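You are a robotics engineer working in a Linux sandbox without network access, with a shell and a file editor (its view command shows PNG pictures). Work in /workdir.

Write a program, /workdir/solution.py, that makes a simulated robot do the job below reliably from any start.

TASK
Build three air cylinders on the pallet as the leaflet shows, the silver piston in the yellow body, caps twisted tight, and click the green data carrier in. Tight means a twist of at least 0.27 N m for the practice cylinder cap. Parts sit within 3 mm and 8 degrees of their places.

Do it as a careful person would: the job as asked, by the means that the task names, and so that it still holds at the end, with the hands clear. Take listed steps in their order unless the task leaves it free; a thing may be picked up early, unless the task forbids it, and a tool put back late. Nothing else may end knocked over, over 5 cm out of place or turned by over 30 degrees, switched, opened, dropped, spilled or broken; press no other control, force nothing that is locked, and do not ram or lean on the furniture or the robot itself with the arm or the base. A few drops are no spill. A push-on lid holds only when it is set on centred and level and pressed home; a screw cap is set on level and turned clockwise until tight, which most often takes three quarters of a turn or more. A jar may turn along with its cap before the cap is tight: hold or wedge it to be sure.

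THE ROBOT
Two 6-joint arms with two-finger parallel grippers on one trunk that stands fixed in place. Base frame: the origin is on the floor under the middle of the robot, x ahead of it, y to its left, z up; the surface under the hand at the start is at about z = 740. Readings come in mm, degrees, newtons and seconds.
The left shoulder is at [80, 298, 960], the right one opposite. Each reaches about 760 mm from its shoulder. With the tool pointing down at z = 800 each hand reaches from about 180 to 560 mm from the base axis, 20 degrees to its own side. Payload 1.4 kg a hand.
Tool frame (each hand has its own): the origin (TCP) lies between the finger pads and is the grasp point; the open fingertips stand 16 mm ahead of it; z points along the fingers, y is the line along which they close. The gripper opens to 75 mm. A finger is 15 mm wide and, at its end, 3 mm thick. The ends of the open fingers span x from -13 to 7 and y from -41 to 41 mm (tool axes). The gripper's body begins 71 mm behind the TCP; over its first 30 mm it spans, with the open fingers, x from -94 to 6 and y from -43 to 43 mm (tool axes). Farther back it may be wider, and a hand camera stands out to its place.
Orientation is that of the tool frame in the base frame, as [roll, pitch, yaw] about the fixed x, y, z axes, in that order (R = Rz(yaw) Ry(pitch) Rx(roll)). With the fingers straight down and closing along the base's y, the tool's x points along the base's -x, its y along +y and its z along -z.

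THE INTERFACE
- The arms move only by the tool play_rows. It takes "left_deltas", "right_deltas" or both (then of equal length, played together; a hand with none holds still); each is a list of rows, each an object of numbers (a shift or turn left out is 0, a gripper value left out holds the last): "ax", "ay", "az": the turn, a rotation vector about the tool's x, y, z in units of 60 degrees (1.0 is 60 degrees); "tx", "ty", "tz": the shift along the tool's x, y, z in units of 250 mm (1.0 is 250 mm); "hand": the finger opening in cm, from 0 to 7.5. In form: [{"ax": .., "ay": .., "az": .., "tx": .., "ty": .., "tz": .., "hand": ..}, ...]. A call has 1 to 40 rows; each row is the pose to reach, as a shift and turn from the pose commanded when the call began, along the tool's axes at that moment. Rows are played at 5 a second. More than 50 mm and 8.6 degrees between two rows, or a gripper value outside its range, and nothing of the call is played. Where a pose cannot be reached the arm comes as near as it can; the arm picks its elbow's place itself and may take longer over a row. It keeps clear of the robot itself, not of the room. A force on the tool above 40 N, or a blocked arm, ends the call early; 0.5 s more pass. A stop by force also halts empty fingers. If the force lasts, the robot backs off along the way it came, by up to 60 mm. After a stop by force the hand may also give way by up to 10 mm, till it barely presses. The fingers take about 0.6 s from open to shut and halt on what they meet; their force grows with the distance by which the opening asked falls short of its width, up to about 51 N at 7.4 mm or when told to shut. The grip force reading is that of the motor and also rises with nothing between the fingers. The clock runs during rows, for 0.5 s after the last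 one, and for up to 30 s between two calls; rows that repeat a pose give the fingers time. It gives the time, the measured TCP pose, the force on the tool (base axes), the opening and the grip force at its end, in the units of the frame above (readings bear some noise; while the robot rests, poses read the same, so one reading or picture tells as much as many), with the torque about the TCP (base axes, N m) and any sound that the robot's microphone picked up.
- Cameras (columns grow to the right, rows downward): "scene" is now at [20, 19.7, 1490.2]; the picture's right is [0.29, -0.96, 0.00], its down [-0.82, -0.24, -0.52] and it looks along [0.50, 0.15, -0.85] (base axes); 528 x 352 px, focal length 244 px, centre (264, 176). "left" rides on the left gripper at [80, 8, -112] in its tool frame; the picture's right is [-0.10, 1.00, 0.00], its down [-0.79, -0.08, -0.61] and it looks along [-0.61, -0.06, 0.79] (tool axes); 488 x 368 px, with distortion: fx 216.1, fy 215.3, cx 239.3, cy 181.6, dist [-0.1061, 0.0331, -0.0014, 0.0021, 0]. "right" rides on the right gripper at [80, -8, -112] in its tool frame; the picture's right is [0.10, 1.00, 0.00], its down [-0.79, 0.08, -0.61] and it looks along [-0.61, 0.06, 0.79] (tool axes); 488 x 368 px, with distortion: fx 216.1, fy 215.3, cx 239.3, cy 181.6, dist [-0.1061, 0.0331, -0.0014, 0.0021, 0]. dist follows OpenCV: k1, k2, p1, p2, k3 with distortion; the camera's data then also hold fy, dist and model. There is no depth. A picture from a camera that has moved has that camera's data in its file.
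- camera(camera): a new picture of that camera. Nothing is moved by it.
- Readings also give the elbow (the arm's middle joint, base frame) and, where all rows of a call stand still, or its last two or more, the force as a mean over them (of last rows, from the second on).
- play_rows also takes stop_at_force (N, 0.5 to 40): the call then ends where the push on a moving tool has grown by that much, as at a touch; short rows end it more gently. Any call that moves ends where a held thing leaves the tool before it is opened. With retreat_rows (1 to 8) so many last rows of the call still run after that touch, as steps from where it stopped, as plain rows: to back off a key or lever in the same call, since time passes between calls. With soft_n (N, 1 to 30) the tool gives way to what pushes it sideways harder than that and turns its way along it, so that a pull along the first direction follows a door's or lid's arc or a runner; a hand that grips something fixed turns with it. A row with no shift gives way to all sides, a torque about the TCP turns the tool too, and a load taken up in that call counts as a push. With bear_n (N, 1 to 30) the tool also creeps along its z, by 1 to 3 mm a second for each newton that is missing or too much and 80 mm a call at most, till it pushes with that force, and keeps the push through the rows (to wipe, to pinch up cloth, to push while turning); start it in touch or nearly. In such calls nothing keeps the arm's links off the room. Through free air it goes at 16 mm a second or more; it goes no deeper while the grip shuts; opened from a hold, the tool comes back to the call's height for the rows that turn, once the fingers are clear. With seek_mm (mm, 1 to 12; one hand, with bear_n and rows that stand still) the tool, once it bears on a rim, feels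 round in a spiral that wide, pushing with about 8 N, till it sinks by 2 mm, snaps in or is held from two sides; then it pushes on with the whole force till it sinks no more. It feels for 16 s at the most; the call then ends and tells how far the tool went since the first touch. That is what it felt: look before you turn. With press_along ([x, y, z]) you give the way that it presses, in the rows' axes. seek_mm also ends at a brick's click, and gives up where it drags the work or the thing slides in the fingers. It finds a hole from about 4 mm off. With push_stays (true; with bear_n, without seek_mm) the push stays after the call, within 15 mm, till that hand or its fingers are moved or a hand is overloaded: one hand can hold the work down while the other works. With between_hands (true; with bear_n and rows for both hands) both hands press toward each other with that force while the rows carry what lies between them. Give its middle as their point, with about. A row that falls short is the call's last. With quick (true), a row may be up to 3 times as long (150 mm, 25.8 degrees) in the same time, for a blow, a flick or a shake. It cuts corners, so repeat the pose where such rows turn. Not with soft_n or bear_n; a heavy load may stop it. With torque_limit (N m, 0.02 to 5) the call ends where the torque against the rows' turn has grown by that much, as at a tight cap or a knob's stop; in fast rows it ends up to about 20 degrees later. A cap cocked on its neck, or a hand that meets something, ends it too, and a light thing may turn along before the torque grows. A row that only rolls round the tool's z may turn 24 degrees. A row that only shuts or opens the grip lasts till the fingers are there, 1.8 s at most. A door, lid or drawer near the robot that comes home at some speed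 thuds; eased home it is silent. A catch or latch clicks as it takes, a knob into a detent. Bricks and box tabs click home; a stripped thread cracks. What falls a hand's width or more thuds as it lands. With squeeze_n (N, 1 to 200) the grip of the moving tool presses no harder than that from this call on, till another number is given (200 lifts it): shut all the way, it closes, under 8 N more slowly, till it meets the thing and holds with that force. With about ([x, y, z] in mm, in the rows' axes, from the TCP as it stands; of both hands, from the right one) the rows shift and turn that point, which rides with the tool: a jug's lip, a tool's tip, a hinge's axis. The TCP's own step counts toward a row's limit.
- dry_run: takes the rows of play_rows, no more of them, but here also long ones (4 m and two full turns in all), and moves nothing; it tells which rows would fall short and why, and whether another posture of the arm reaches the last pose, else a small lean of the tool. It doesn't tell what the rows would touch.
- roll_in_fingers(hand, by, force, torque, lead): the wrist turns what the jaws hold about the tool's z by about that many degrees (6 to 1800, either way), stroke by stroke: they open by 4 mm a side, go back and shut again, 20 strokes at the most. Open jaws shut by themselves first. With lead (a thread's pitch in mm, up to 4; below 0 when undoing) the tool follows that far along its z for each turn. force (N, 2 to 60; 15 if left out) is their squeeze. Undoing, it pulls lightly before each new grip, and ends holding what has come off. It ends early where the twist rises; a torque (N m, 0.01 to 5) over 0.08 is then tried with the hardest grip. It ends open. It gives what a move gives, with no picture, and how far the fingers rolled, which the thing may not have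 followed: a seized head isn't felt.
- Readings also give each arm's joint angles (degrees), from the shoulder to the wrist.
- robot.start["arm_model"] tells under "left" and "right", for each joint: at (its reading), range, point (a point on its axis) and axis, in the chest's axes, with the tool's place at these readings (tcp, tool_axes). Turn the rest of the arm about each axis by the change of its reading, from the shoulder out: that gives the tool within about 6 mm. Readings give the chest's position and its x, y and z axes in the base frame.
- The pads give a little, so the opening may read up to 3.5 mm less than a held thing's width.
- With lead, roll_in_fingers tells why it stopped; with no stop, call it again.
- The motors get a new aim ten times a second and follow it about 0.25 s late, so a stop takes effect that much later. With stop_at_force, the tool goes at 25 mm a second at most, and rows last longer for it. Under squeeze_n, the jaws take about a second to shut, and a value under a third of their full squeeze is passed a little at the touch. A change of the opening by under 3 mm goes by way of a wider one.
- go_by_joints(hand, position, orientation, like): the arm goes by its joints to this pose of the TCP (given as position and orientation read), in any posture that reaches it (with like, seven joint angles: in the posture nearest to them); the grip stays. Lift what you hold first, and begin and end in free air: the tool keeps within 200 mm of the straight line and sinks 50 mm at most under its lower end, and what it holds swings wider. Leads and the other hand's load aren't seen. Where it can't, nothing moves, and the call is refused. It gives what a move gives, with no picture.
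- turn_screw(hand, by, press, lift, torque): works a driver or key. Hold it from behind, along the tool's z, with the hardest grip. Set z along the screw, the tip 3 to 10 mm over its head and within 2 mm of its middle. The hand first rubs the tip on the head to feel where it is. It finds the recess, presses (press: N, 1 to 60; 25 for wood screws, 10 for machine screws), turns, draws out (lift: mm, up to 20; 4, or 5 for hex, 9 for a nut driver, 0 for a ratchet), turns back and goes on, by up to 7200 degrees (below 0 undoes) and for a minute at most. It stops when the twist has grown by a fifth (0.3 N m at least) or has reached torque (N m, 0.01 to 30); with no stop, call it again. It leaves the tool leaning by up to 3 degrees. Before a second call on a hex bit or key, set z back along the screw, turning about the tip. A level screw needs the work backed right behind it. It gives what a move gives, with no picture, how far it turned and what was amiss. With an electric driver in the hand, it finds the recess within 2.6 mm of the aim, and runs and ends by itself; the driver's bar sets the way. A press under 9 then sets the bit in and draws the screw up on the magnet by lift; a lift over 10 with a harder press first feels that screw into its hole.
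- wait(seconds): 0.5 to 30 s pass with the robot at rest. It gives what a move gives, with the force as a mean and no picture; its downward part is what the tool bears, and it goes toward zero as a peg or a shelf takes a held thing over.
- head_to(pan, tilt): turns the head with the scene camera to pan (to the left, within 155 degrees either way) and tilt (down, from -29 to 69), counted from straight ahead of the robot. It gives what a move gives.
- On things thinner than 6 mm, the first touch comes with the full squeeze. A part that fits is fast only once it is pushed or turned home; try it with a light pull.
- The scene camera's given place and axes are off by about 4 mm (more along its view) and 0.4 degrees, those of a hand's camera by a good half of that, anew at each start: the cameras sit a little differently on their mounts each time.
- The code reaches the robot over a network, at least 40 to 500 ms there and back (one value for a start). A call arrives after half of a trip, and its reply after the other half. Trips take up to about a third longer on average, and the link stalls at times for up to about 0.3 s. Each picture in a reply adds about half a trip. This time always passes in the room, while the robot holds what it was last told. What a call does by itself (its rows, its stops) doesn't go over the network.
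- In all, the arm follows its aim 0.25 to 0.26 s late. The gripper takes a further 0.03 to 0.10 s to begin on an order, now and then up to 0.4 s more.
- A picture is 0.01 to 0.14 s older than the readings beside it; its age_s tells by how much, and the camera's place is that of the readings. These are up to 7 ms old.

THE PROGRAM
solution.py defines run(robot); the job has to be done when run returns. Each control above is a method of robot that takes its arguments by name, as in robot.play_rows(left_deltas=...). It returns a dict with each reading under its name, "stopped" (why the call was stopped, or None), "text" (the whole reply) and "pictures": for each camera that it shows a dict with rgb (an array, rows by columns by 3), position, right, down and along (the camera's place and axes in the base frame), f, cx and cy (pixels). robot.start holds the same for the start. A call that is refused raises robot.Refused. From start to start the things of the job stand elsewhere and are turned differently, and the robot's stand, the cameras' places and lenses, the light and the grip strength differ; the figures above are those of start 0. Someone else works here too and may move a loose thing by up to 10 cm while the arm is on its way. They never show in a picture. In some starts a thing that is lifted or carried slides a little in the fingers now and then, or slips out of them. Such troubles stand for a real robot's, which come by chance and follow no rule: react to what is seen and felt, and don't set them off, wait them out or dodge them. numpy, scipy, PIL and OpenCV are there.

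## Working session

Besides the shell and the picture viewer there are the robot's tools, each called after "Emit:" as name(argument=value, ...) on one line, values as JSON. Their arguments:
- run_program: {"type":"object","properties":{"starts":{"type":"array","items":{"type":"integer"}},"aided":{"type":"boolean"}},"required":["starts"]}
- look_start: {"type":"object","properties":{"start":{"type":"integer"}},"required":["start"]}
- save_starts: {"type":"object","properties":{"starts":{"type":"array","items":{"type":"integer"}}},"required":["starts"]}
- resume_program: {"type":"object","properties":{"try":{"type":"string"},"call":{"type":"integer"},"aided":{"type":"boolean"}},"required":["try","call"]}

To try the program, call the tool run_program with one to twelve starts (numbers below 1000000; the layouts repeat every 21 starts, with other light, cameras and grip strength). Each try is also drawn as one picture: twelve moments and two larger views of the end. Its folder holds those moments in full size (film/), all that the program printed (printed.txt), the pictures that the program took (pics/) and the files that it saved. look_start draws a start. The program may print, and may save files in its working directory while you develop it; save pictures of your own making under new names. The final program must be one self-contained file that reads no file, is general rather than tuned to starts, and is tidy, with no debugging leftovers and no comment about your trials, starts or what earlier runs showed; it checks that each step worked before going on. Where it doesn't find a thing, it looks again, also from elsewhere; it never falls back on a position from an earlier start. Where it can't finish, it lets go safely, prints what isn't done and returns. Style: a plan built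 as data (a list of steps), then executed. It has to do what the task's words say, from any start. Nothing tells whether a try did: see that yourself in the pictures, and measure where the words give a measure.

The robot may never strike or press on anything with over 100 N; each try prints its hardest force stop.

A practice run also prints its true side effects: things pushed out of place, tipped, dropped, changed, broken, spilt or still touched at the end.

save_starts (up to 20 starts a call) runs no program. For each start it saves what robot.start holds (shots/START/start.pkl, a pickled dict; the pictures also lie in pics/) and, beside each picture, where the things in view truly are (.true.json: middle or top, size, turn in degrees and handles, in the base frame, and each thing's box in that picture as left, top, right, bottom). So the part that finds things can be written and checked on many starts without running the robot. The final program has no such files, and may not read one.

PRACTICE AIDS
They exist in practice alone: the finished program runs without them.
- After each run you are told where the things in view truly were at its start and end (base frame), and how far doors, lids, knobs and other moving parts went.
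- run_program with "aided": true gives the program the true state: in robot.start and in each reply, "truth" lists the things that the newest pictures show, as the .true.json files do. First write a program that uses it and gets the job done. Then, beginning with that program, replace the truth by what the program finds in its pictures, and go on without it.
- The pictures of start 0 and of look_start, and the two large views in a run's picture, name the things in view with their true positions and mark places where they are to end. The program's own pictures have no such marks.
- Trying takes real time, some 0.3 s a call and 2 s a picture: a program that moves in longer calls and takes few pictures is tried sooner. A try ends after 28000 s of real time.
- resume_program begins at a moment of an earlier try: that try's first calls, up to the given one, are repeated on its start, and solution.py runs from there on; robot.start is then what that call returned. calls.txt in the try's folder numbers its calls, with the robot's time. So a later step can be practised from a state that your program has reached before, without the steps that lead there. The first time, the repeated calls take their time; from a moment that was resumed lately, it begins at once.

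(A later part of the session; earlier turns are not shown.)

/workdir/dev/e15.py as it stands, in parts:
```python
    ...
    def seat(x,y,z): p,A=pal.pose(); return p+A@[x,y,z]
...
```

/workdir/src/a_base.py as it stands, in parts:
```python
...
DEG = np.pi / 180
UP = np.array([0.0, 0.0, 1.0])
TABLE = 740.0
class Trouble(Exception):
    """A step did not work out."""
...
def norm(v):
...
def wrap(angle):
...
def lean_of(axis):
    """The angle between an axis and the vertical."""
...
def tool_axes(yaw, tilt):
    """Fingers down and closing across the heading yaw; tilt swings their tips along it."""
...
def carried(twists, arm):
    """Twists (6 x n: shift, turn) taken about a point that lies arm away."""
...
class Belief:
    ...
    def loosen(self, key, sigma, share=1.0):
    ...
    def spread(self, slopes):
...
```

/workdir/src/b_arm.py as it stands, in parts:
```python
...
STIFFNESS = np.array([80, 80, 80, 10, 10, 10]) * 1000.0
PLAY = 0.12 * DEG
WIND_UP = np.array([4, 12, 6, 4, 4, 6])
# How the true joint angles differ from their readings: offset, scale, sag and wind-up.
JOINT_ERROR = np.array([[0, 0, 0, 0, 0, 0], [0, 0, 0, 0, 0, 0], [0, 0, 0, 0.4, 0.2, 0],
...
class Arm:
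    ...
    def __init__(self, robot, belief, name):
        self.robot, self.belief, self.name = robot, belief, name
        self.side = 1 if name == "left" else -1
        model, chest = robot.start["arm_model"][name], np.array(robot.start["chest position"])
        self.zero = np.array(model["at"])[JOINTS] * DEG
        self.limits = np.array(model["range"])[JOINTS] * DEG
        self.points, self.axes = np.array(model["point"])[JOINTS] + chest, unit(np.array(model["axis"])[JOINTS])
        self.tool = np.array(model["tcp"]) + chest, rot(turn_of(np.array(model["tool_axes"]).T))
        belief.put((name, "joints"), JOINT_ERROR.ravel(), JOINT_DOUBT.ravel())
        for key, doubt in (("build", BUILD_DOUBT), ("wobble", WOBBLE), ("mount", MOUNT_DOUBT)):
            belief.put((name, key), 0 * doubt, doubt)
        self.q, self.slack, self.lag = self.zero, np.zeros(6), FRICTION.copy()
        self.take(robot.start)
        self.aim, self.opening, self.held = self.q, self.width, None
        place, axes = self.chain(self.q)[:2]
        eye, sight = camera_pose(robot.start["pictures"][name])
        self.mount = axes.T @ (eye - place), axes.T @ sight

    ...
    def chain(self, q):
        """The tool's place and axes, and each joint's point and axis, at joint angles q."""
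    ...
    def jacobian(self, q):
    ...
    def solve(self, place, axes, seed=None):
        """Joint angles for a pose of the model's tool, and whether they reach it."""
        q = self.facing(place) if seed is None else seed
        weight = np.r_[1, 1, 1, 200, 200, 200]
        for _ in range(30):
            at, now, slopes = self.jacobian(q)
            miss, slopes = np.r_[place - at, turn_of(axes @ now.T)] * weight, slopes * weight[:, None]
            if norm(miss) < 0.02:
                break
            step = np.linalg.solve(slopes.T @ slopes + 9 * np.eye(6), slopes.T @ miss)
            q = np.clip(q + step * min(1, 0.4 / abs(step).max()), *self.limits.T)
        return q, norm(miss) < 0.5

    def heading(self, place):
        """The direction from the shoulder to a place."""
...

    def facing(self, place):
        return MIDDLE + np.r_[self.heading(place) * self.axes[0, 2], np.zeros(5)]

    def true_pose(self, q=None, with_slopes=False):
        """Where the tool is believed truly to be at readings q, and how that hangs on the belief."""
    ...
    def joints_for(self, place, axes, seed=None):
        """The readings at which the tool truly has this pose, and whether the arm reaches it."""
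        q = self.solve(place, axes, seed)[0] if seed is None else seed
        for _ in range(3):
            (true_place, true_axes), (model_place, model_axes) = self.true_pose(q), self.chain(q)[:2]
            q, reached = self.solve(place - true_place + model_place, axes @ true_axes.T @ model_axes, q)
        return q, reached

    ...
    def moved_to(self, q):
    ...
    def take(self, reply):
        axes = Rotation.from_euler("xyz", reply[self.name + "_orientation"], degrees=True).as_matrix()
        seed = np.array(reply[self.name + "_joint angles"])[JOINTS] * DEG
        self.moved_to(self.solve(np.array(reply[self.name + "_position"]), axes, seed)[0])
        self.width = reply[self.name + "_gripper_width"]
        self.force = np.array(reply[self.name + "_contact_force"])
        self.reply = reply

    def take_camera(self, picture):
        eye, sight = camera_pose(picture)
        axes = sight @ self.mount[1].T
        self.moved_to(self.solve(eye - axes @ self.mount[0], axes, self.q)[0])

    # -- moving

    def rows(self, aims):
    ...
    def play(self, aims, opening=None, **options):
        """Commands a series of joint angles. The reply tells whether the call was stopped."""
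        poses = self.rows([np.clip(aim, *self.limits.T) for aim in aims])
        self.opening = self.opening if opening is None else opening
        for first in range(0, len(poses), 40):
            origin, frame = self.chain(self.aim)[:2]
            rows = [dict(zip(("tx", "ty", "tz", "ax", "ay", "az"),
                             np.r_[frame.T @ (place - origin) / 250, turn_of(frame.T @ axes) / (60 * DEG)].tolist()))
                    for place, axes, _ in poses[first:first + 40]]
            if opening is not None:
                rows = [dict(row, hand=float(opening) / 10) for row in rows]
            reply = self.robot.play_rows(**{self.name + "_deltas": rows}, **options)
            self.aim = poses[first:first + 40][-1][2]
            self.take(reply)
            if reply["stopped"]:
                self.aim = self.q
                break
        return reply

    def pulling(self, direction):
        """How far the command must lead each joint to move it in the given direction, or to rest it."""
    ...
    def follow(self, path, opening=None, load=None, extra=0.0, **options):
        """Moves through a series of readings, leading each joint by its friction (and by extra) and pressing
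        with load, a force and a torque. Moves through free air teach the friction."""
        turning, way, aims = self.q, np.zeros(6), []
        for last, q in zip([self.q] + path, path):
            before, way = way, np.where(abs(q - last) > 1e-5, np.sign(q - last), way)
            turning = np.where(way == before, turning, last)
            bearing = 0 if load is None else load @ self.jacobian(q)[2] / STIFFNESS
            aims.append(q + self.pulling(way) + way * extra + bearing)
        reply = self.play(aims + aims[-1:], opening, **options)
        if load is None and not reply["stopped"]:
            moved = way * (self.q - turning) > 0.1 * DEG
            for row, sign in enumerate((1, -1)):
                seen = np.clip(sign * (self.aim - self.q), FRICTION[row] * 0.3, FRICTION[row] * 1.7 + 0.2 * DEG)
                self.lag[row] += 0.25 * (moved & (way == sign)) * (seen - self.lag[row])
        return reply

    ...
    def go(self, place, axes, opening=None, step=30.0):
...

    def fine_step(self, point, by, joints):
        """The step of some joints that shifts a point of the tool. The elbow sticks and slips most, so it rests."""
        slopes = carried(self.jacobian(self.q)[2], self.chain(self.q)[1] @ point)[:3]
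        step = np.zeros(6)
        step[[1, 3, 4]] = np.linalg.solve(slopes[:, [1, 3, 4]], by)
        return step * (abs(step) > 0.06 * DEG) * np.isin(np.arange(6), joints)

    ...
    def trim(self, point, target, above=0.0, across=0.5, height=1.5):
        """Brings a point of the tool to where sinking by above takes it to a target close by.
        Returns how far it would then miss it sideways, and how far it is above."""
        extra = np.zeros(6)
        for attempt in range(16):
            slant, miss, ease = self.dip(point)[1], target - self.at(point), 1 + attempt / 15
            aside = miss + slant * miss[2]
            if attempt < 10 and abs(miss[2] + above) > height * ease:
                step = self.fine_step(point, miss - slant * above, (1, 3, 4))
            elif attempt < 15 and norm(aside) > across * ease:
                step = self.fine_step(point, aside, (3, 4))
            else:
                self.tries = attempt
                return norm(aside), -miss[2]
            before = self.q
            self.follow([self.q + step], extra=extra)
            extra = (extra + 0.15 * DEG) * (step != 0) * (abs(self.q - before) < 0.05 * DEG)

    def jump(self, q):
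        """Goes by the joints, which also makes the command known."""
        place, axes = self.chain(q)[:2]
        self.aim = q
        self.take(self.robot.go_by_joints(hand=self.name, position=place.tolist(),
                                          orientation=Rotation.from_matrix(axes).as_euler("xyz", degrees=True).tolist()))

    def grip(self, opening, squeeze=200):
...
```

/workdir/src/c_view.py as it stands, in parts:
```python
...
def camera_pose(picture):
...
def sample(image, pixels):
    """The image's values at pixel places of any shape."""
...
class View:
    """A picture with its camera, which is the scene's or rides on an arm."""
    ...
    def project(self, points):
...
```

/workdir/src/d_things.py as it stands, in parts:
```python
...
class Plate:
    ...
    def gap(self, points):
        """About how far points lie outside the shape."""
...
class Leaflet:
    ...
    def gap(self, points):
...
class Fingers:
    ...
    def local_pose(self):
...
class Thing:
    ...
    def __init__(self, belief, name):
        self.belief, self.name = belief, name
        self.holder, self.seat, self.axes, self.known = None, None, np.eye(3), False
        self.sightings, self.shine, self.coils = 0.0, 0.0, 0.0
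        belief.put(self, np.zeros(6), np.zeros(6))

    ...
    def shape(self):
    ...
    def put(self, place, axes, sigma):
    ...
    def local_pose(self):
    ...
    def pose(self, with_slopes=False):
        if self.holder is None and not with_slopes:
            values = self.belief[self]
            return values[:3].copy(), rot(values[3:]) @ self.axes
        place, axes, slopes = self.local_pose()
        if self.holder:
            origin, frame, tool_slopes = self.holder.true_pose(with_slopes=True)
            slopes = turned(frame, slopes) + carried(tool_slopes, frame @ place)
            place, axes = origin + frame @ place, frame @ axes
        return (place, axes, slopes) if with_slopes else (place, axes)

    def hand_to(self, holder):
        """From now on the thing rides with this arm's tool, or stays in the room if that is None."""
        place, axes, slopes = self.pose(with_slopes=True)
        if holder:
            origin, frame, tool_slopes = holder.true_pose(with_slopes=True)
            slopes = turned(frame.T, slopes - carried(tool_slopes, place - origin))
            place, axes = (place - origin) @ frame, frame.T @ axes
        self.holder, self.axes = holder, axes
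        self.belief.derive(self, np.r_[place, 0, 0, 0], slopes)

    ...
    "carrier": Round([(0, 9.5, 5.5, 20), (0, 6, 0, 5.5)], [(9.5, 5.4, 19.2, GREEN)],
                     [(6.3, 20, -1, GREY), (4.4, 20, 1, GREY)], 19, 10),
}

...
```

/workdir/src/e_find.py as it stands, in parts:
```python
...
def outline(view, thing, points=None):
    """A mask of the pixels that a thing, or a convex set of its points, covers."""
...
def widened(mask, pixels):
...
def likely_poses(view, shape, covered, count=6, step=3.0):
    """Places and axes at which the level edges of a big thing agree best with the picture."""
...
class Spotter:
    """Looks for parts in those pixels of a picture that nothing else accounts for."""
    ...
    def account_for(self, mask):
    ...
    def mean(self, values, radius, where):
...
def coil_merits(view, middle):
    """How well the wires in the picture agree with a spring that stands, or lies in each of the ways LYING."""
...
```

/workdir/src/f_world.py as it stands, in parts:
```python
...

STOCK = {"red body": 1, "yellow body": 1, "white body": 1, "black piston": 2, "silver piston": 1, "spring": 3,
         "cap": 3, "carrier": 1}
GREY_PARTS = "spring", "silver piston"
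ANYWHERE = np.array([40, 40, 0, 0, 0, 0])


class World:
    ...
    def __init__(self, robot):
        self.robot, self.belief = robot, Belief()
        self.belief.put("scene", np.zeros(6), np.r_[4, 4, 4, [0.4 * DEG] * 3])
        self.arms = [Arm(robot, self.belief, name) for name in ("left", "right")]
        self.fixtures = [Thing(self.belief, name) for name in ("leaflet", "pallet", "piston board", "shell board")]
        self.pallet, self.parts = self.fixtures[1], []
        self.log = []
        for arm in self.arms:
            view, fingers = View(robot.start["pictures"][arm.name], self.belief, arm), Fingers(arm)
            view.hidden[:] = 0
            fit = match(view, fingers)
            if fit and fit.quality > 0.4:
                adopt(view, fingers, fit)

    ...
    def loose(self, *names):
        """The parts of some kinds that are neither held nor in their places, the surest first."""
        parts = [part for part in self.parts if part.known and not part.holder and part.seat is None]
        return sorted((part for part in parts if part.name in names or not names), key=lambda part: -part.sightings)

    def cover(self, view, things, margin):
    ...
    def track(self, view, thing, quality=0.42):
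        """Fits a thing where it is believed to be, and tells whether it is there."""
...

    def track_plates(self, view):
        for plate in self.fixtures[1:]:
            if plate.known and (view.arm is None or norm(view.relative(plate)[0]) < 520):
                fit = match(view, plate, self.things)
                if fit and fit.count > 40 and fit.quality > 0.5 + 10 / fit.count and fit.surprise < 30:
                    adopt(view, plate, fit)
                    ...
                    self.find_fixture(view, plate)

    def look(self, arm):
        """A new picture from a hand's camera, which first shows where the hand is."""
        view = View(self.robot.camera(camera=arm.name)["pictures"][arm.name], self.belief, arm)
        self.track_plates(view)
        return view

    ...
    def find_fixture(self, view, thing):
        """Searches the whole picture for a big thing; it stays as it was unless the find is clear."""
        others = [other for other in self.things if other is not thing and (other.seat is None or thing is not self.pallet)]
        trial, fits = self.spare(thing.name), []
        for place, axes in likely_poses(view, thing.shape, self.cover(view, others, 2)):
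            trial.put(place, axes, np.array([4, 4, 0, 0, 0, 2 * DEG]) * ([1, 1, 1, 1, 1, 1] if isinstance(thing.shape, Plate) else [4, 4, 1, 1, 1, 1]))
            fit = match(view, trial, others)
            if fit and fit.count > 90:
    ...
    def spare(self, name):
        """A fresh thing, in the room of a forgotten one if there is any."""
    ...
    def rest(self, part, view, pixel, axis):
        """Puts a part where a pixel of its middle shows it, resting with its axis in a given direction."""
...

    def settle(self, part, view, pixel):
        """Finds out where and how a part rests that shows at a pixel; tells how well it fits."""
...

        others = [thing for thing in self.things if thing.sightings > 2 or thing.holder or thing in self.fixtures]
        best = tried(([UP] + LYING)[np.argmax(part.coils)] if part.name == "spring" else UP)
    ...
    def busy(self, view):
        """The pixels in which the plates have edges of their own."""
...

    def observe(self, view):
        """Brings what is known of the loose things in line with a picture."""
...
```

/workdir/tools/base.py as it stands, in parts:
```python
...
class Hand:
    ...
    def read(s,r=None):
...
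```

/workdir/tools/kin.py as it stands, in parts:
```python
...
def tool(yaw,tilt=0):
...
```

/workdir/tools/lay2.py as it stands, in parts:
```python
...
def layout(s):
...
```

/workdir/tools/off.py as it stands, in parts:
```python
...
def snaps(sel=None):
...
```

```bash
cd /workdir; python - <<'E'
s=open('src/b_arm.py').read()
s=s.replace("""        self.aim, self.opening, self.held = self.q, self.width, None
""","""        self.aim, self.held, self.adrift, self.parked = self.q, None, False, False
""")
s=s.replace("""        self.force = np.array(reply[self.name + "_contact_force"])
        self.reply = reply
""","""        self.moment = np.array(reply[self.name + "_moment"])
""")
s=s.replace("""    def take_camera(self, picture):
        eye, sight = camera_pose(picture)
        axes = sight @ self.mount[1].T
        self.moved_to(self.solve(eye - axes @ self.mount[0], axes, self.q)[0])
""","""    def take_camera(self, picture):
        \"\"\"Follows an arm that has crept on between its last reading and a picture.\"\"\"
        (eye, sight), (place, axes) = camera_pose(picture), self.chain(self.q)[:2]
        if norm(place + axes @ self.mount[0] - eye) > 0.7:
            axes = sight @ self.mount[1].T
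            self.moved_to(self.solve(eye - axes @ self.mount[0], axes, self.q)[0])
""")
s=s.replace('''        """Commands a series of joint angles. The reply tells whether the call was stopped."""''','''        """Commands a series of joint angles."""''')
s=s.replace("""        self.opening = self.opening if opening is None else opening
""","""        self.parked = False
""")
s=s.replace("""                self.aim = self.q
                break
""","""                self.aim, self.adrift = self.q, True
                raise Trouble(f"the {self.name} arm {reply['stopped']}")
""")
s=s.replace("""        if load is None and not reply["stopped"]:""","""        if load is None:""")
s=s.replace("""                self.tries = attempt
""","")
s=s.replace("""    def fine_step(self""","""    def swing(self, goal, opening=None):
        \"\"\"Goes to readings by the joints, but does not let the tool sag on the way.\"\"\"
        heights, path = (self.chain(self.q)[0][2], self.chain(goal)[0][2]), []
        for share in np.linspace(0, 1, int(abs(goal - self.q).max() / (15 * DEG)) + 2)[1:-1]:
            q = self.q + (goal - self.q) * share
            place, axes = self.chain(q)[:2]
            path.append(self.solve(np.r_[place[:2], max(place[2], np.interp(share, (0, 1), heights))], axes, q)[0])
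        return self.follow(path + [goal], opening)

    def shift(self, by, step=10.0):
        place, axes = self.true_pose(self.q)
        return self.go(place + by, axes, step=step)

    def press(self, point, force):
        \"\"\"Bears down with a point of the tool.\"\"\"
        slopes = carried(self.jacobian(self.q)[2], self.chain(self.q)[1] @ point)
        lead = np.clip(self.pulling(np.sign(-slopes[2])) * (abs(slopes[2]) > 30) - force * slopes[2] / STIFFNESS, -LEAD, LEAD)
        return self.play([self.q + lead] * 3)

    def fine_step(self""")
s=s.replace("""        self.aim = q
        self.take(self.robot.go_by_joints(hand=self.name, position=place.tolist(),
                                          orientation=Rotation.from_matrix(axes).as_euler("xyz", degrees=True).tolist()))
""","""        angles = Rotation.from_matrix(axes).as_euler("xyz", degrees=True)
        self.take(self.robot.go_by_joints(hand=self.name, position=place.tolist(), orientation=angles.tolist()))
        self.aim, self.adrift = q, False
""")
s=s.replace("PLAY = 0.12 * DEG\n","PLAY = 0.12 * DEG\nLEAD = 9 * DEG\n")
s=s.replace("""    def facing(self, place):""","""    def strain(self, q):
        \"\"\"How awkward readings are: 0 with a well bent elbow, endless near the ends of the joints' ranges.\"\"\"
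        if q[2] < 34 * DEG or (abs(q[:, None] - self.limits) < 5 * DEG).any():
            return np.inf
        return max(62 * DEG - q[2], 0) / (8 * DEG)

    def facing(self, place):""")
s=s.replace("for _ in range(30):\n            at, now","for _ in range(14):\n            at, now")
s=s.replace("""            q, reached = self.solve(place - true_place + model_place, axes @ true_axes.T @ model_axes, q)
""","""            q, reached = self.solve(place - true_place + model_place, axes @ true_axes.T @ model_axes, q)
""")
open('src/b_arm.py','w').write(s)

s=open('src/d_things.py').read()
s=s.replace("self.sightings, self.shine, self.coils = 0.0, 0.0, 0.0","self.sightings, self.shine, self.coils, self.handled = 0.0, 0.0, 0.0, False")
s=s.replace("47, 13)","47, 14)").replace("19, 10),\n}","19, 12),\n}")
s=s.replace("""        self.holder, self.axes = holder, axes
""","""        if self.holder:
            self.holder.held = None
        if holder:
            holder.held, self.seat, self.handled = self, None, True
        self.holder, self.axes = holder, axes
""")
open('src/d_things.py','w').write(s)

s=open('src/f_world.py').read()
s=s.replace("        self.log = []\n","")
s=s.replace("""STOCK = {"red body": 1, "yellow body": 1, "white body": 1, "black piston": 2, "silver piston": 1, "spring": 3,
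         "cap": 3, "carrier": 1}
""","").replace("ANYWHERE = np.array([40, 40, 0, 0, 0, 0])\n","")
s=s.replace("""        return sorted((part for part in parts if part.name in names or not names), key=lambda part: -part.sightings)""","""        parts = [part for part in parts if part.name in names or not names]
        return sorted(parts, key=lambda part: (not part.handled, -part.sightings))""")
s=s.replace("""        view = View(self.robot.camera(camera=arm.name)["pictures"][arm.name], self.belief, arm)
        self.track_plates(view)
""","""        picture = self.robot.camera(camera=arm.name)["pictures"][arm.name]
        arm.take_camera(picture)
        view = View(picture, self.belief, arm)
        if arm.held:
            self.track_held(view, arm.held)
        self.track_plates(view)
""")
s=s.replace("""    def track_plates(self""","""    def track_held(self, view, part):
        \"\"\"Follows a part that may have slid in the fingers.\"\"\"
        if not self.track(view, part, 0.5):
            before = self.belief.cov.copy()
            self.belief.loosen(part, [2.5, 0.2, 4, 0, 6 * DEG, 0])
            if not self.track(view, part, 0.55):
                self.belief.cov = before

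    def track_plates(self""")
s=s.replace("""        trial, fits = self.spare(thing.name), []
        for place, axes in likely_poses(view, thing.shape, self.cover(view, others, 2)):
            trial.put(place, axes, np.array([4, 4, 0, 0, 0, 2 * DEG]) * ([1, 1, 1, 1, 1, 1] if isinstance(thing.shape, Plate) else [4, 4, 1, 1, 1, 1]))
""","""        trial, fits, doubt = self.spare(thing.name), [], 4 if isinstance(thing.shape, Plate) else 16
        for place, axes in likely_poses(view, thing.shape, self.cover(view, others, 2)):
            trial.put(place, axes, [doubt, doubt, 0, 0, 0, 2 * DEG])
""")
a=s.index('    def observe(')
s=s[:a]+'''    def sight(self, view, name, pixel, merit, shine, unseen):
        """Takes in that a part may show at a pixel. Returns the part, new or one of the unseen, if it fits."""
        trial = self.spare(name)
        self.rest(trial, view, pixel, UP)
        weight = (250 / norm(trial.middle() - view.pose()[0])) ** 2
        kin = [part for part in unseen if part.name in (GREY_PARTS if name == "spring" else (name,))
               and norm(part.middle() - trial.middle()) < 10 + 0.8 * part.shape.radius]
        part = kin[0] if kin else trial
        if name == "spring":
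            trial.shine = part.shine + weight * np.clip(shine, -1.5, 1.5)
            trial.coils = part.coils + weight * coil_merits(view, trial.middle())
            trial.name = GREY_PARTS[int(trial.shine > 0)]
        quality = self.settle(trial, view, pixel, [thing for thing in self.things if thing is not part])
        trial.known = False
        if quality < (0.35 if name in HUES else 0.45 if name == "spring" else 0.55):
            return None
        part.name, part.shine, part.coils = trial.name, trial.shine, trial.coils
        part.sightings += 1.5 * weight * min(merit, 2) * quality ** 2
        part.put(*trial.pose(), self.belief.spread(trial.local_pose()[2]))
        return part

    def observe(self, view):
        """Brings what is known of the loose things in line with a picture; returns the parts seen in it."""
        for thing in self.fixtures[1 if view.arm else 0:]:
            if not thing.known:
                self.find_fixture(view, thing)
        if view.arm is None:
            return []
        taken = [thing for thing in self.things if thing.holder or thing.seat is not None or thing.name == "leaflet"]
        spotter, unseen, seen = Spotter(view, self.cover(view, taken, 5), self.busy(view)), self.loose(), []
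        for name in (*HUES, "black piston", "white body", "spring"):
            for spot in spotter.spots(name):
                part = self.sight(view, name, *spot, unseen)
                if part:
                    seen.append(part)
                    unseen = [other for other in unseen if other is not part]
                    spotter.account_for(widened(outline(view, part), 5))
        blind = view.hidden + self.cover(view, taken + seen, 0)
        for part in unseen:
            mask, weight = outline(view, part), (250 / norm(part.middle() - view.pose()[0])) ** 2
            if mask.any() and weight > 0.4 and blind[mask > 0].mean() < 0.1:
                part.sightings = min(part.sightings, 2) - 1.5 * weight
                part.known = part.sightings > 0
        return seen
'''
s=s.replace("def settle(self, part, view, pixel):","def settle(self, part, view, pixel, things):")
s=s.replace("others = [thing for thing in self.things if thing.sightings > 2 or thing.holder or thing in self.fixtures]","others = [thing for thing in things if thing.sightings > 2 or thing.handled or thing in self.fixtures]")
open('src/f_world.py','w').write(s)
E
cat > src/g_ways.py <<'E'


# ---------------------------------------------------------------- ways to hold a part

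TIP = np.array([0.0, 0.0, 17.0])
TILTS = np.arange(-10, 46, 5) * DEG
OFFSETS = np.arange(-90, 91, 15) * DEG
TILT_RANGE = -30 * DEG, 45 * DEG
RIGHTS_ITSELF = 28 * DEG


def hand_points(opening):
    """Points on the fingers, the gripper's body and the camera, and the room that each wants."""
    sections = [(17, -6, 6, 3), (7, -13, 8, 3.5), (-5, -20, 9, 4), (-22, -32, 10, 9.5), (-40, -45, 11, 15), (-66, -62, 12, 22)]
    fingers = [(x, side * (opening / 2 + y), z) for z, back, front, thickness in sections
               for x in np.linspace(back, front, 4) for y in (0, thickness) for side in (1, -1)]
    blocks = [(x, y, z) for x, z, half in [(x, -71, 46) for x in range(-94, 13, 15)] + [(-94, -101, 46), (-94, -150, 50)]
              + [(45, -100, 37), (70, -100, 37), (97, -99, 37), (111, -117, 37)] for y in np.linspace(-half, half, 7)]
    return np.array(fingers + blocks), np.r_[np.zeros(len(fingers)), np.full(len(blocks), 7.0)]


def opening_for(part):
    return min(part.shape.width + 22, 72)


def stands(axes):
    return lean_of(axes[:, 2]) < 40 * DEG


def tip_for(shape, place, axes, tool):
    """Where the fingertips go to hold a part, standing or lying, when the tool has the given axes."""
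    axis, along = axes[:, 2], tool[:, 2]
    middle = place + axis * shape.hold
    if stands(axes):
        return middle + 4 * (along - axis * (along @ axis))
    height = middle[2] - place[2] - (shape.hull @ axes[2]).min()
    return middle + along * min((height - 3.5 - 6 * norm(along[:2])) / -along[2], 7)


def upright_tilt(axis):
    """The tilt of the hand at which a part stands upright whose axis is given in the tool's axes."""
    return np.arctan2(-axis[0], -axis[2])


@dataclass
class Way:
    """How a hand comes to a part, and how awkward that is."""
    cost: float
    arm: Arm
    yaw: float
    tilt: float

    @property
    def axes(self):
        return tool_axes(self.yaw, self.tilt)


def cheapest(ways):
    return min((way for way in ways if way and way.cost < np.inf), key=lambda way: way.cost, default=None)


def best_way(arm, part, tip_at, tilt, yaws, obstacles):
    """The best of some yaws for a hand whose tips are to be at tip_at(axes); None if none will do."""
    points, wanted = hand_points(opening_for(part))
    frames = np.array([tool_axes(yaw, tilt) for yaw in yaws])
    origins = np.array([tip_at(axes) - axes @ TIP for axes in frames])
    points = points @ frames.transpose(0, 2, 1) + origins[:, None]
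    near = [thing for thing in obstacles if isinstance(thing.shape, Leaflet) or norm(thing.pose()[0] - origins[0]) < 320]
    room = (np.min([points[..., 2] - TABLE] + [thing.gap(points) for thing in near], axis=0) - wanted).min(1)
    costs = (abs(wrap(yaws - arm.heading(origins[0]))) / (40 * DEG) + np.maximum(10 - room, 0) / 2
             + 0.3 * ((tilt - 8 * DEG) / (12 * DEG)) ** 2)
    for best in [k for k in np.argsort(costs) if room[k] > 2][:4]:
        q, reached = arm.solve(origins[best], frames[best])
        if reached and arm.strain(q) < np.inf:
            q, reached = arm.joints_for(origins[best], frames[best], q)
            if reached and arm.strain(q) < np.inf:
                return Way(costs[best] + arm.strain(q), arm, yaws[best], tilt)
    return None


@dataclass
class Seat:
    """The place for a part's foot, in the axes of its host. The opening's rim lies above it, and the
    part is let go of when its foot is depth under the rim."""
    host: Thing
    spot: np.ndarray
    rim: float
    depth: float

    def place(self, above=0.0):
        place, axes = self.host.pose()
        return place + axes @ self.spot + above * UP


class Planner:
    """Chooses arms, yaws and tilts that reach and keep clear of what the world holds."""

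    def __init__(self, world):
        self.world = world

    def obstacles(self, *but):
        return [thing for thing in self.world.things if thing not in but and not thing.holder
                and (thing.sightings > 0.7 or thing.handled or thing in self.world.fixtures)]

    def taking(self, arm, part, tilt):
        place, axes = part.pose()
        yaws = arm.heading(place) + OFFSETS if stands(axes) else np.arctan2(axes[1, 2], axes[0, 2]) + np.array([0, np.pi])
        return best_way(arm, part, lambda tool: tip_for(part.shape, place, axes, tool), tilt, yaws, self.obstacles(part))

    def putting(self, arm, part, tilt, seat):
        place = seat.place(seat.rim - seat.depth)
        return best_way(arm, part, lambda tool: tip_for(part.shape, place, np.eye(3), tool), tilt,
                        arm.heading(place) + OFFSETS, self.obstacles(part, seat.host))

    def setting_down(self, arm, part, tilt):
        """A free spot on the table between the arms, and the way to it."""
        spots = np.mgrid[310:421:15, -180:181:20, TABLE:TABLE + 1].reshape(3, -1).T
        obstacles = self.obstacles(part)
        room = np.min([thing.gap(spots + 3 * UP) for thing in obstacles], axis=0) - part.shape.radius
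        wish = (340, -110 * -arm.side) if tilt < -15 * DEG else (360, 0)
        costs = np.maximum(55 - room, 0) * 5 + norm(spots[:, :2] - wish)
        for best in [k for k in np.argsort(costs) if room[k] > 20][:25]:
            way = best_way(arm, part, lambda tool: spots[best] + 8 * UP, tilt, arm.heading(spots[best]) + OFFSETS[4:-4], obstacles)
            if way:
                return spots[best], way
        raise Trouble("there is no free spot on the table")

    def toward(self, part, seat):
        """The way to take a part so that it can go straight to its seat, or else be stood up or handed on."""
        arms, axes = self.world.arms, part.pose()[1]
        if stands(axes):
            ways = [way for arm in arms for tilt in TILTS if (way := self.taking(arm, part, tilt))]
            through = [Way(way.cost + onward.cost, way.arm, way.yaw, way.tilt) for way in ways
                       if (onward := self.putting(way.arm, part, way.tilt, seat))]
            best = cheapest(through) or cheapest(ways)
        else:
            ways = [way for arm in arms for tilt in np.arange(-30, 46, 5) * DEG if (way := self.taking(arm, part, tilt))]
            best = cheapest(way for way in ways if self.rights(part, way.axes.T @ axes[:, 2])) or cheapest(ways)
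        if best is None:
            raise Trouble(f"no hand can take the {part.name}")
        return best

    @staticmethod
    def rights(part, axis):
        """Whether a part held with this axis can be set down so that it comes to stand."""
        tilts = [upright_tilt(axis * sign) for sign in ((1, -1) if part.name == "spring" else (1,))]
        return any(abs(tilt - np.clip(tilt, *TILT_RANGE)) < RIGHTS_ITSELF for tilt in tilts)
E
python - <<'E'
import sys; sys.path.insert(0,'/workdir/tools')
from lay2 import *
for s in (4,6,7,15): print(s,[(t['centre'],t['yaw'],t['size']) for t in layout(s) if t['tilt']])
E
python - <<'E'
exec(open('/workdir/tools/off.py').read())
for s,w,v,T in snaps(['42','43','50']):
    if s['i'] in(4,9):
        xs=np.arange(100,330,10.); y=0 if s['i']==9 else 60; p=v.project(np.c_[xs,0*xs+y,0*xs+740]); print(s['i'],[(int(x),round(float(b),1)) for x,b,pp in zip(xs,sample(v.image,p).mean(1),p) if 0<pp[1]<368 and 0<pp[0]<488][::2])
E
```

```text
4 [([613.0, -171.0, 750.0], 91.0, [20.0, 20.0, 20.0])]
6 [([430.0, -99.0, 750.0], 91.0, [20.0, 20.0, 20.0])]
7 [([378.0, -106.0, 750.0], 88.0, [20.0, 20.0, 20.0])]
15 [([384.0, -167.0, 750.0], -91.0, [20.0, 20.0, 20.0])]
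4 [(110, 0.2), (130, 0.2), (150, 0.7), (170, 0.8), (190, 0.9), (210, 0.9), (230, 1.0), (250, 1.0), (270, 1.0), (290, 1.0), (310, 1.0)]
9 [(100, 0.2), (120, 0.2), (140, 0.3), (160, 1.0), (180, 1.0), (200, 1.0), (220, 1.0), (240, 1.1), (260, 1.1), (280, 1.1), (300, 1.1), (320, 1.1)]
4 [(150, 0.5), (170, 0.9), (190, 0.9), (210, 1.0), (230, 1.0), (250, 1.1), (270, 1.1), (290, 1.1), (310, 1.1)]
9 [(100, 0.2), (120, 0.2), (140, 0.3), (160, 0.7), (180, 0.9), (200, 0.9), (220, 1.0), (240, 1.0), (260, 1.0), (280, 1.0), (300, 1.0), (320, 1.0)]
4 [(120, 0.2), (140, 0.1), (160, 0.4), (180, 0.9), (200, 0.9), (220, 1.0), (240, 1.0), (260, 1.0), (280, 1.0), (300, 1.0), (320, 1.0)]
9 [(100, 0.2), (120, 0.2), (140, 0.1), (160, 0.5), (180, 1.0), (200, 1.0), (220, 1.0), (240, 1.0), (260, 1.0), (280, 1.0), (300, 1.0), (320, 1.0)]
```

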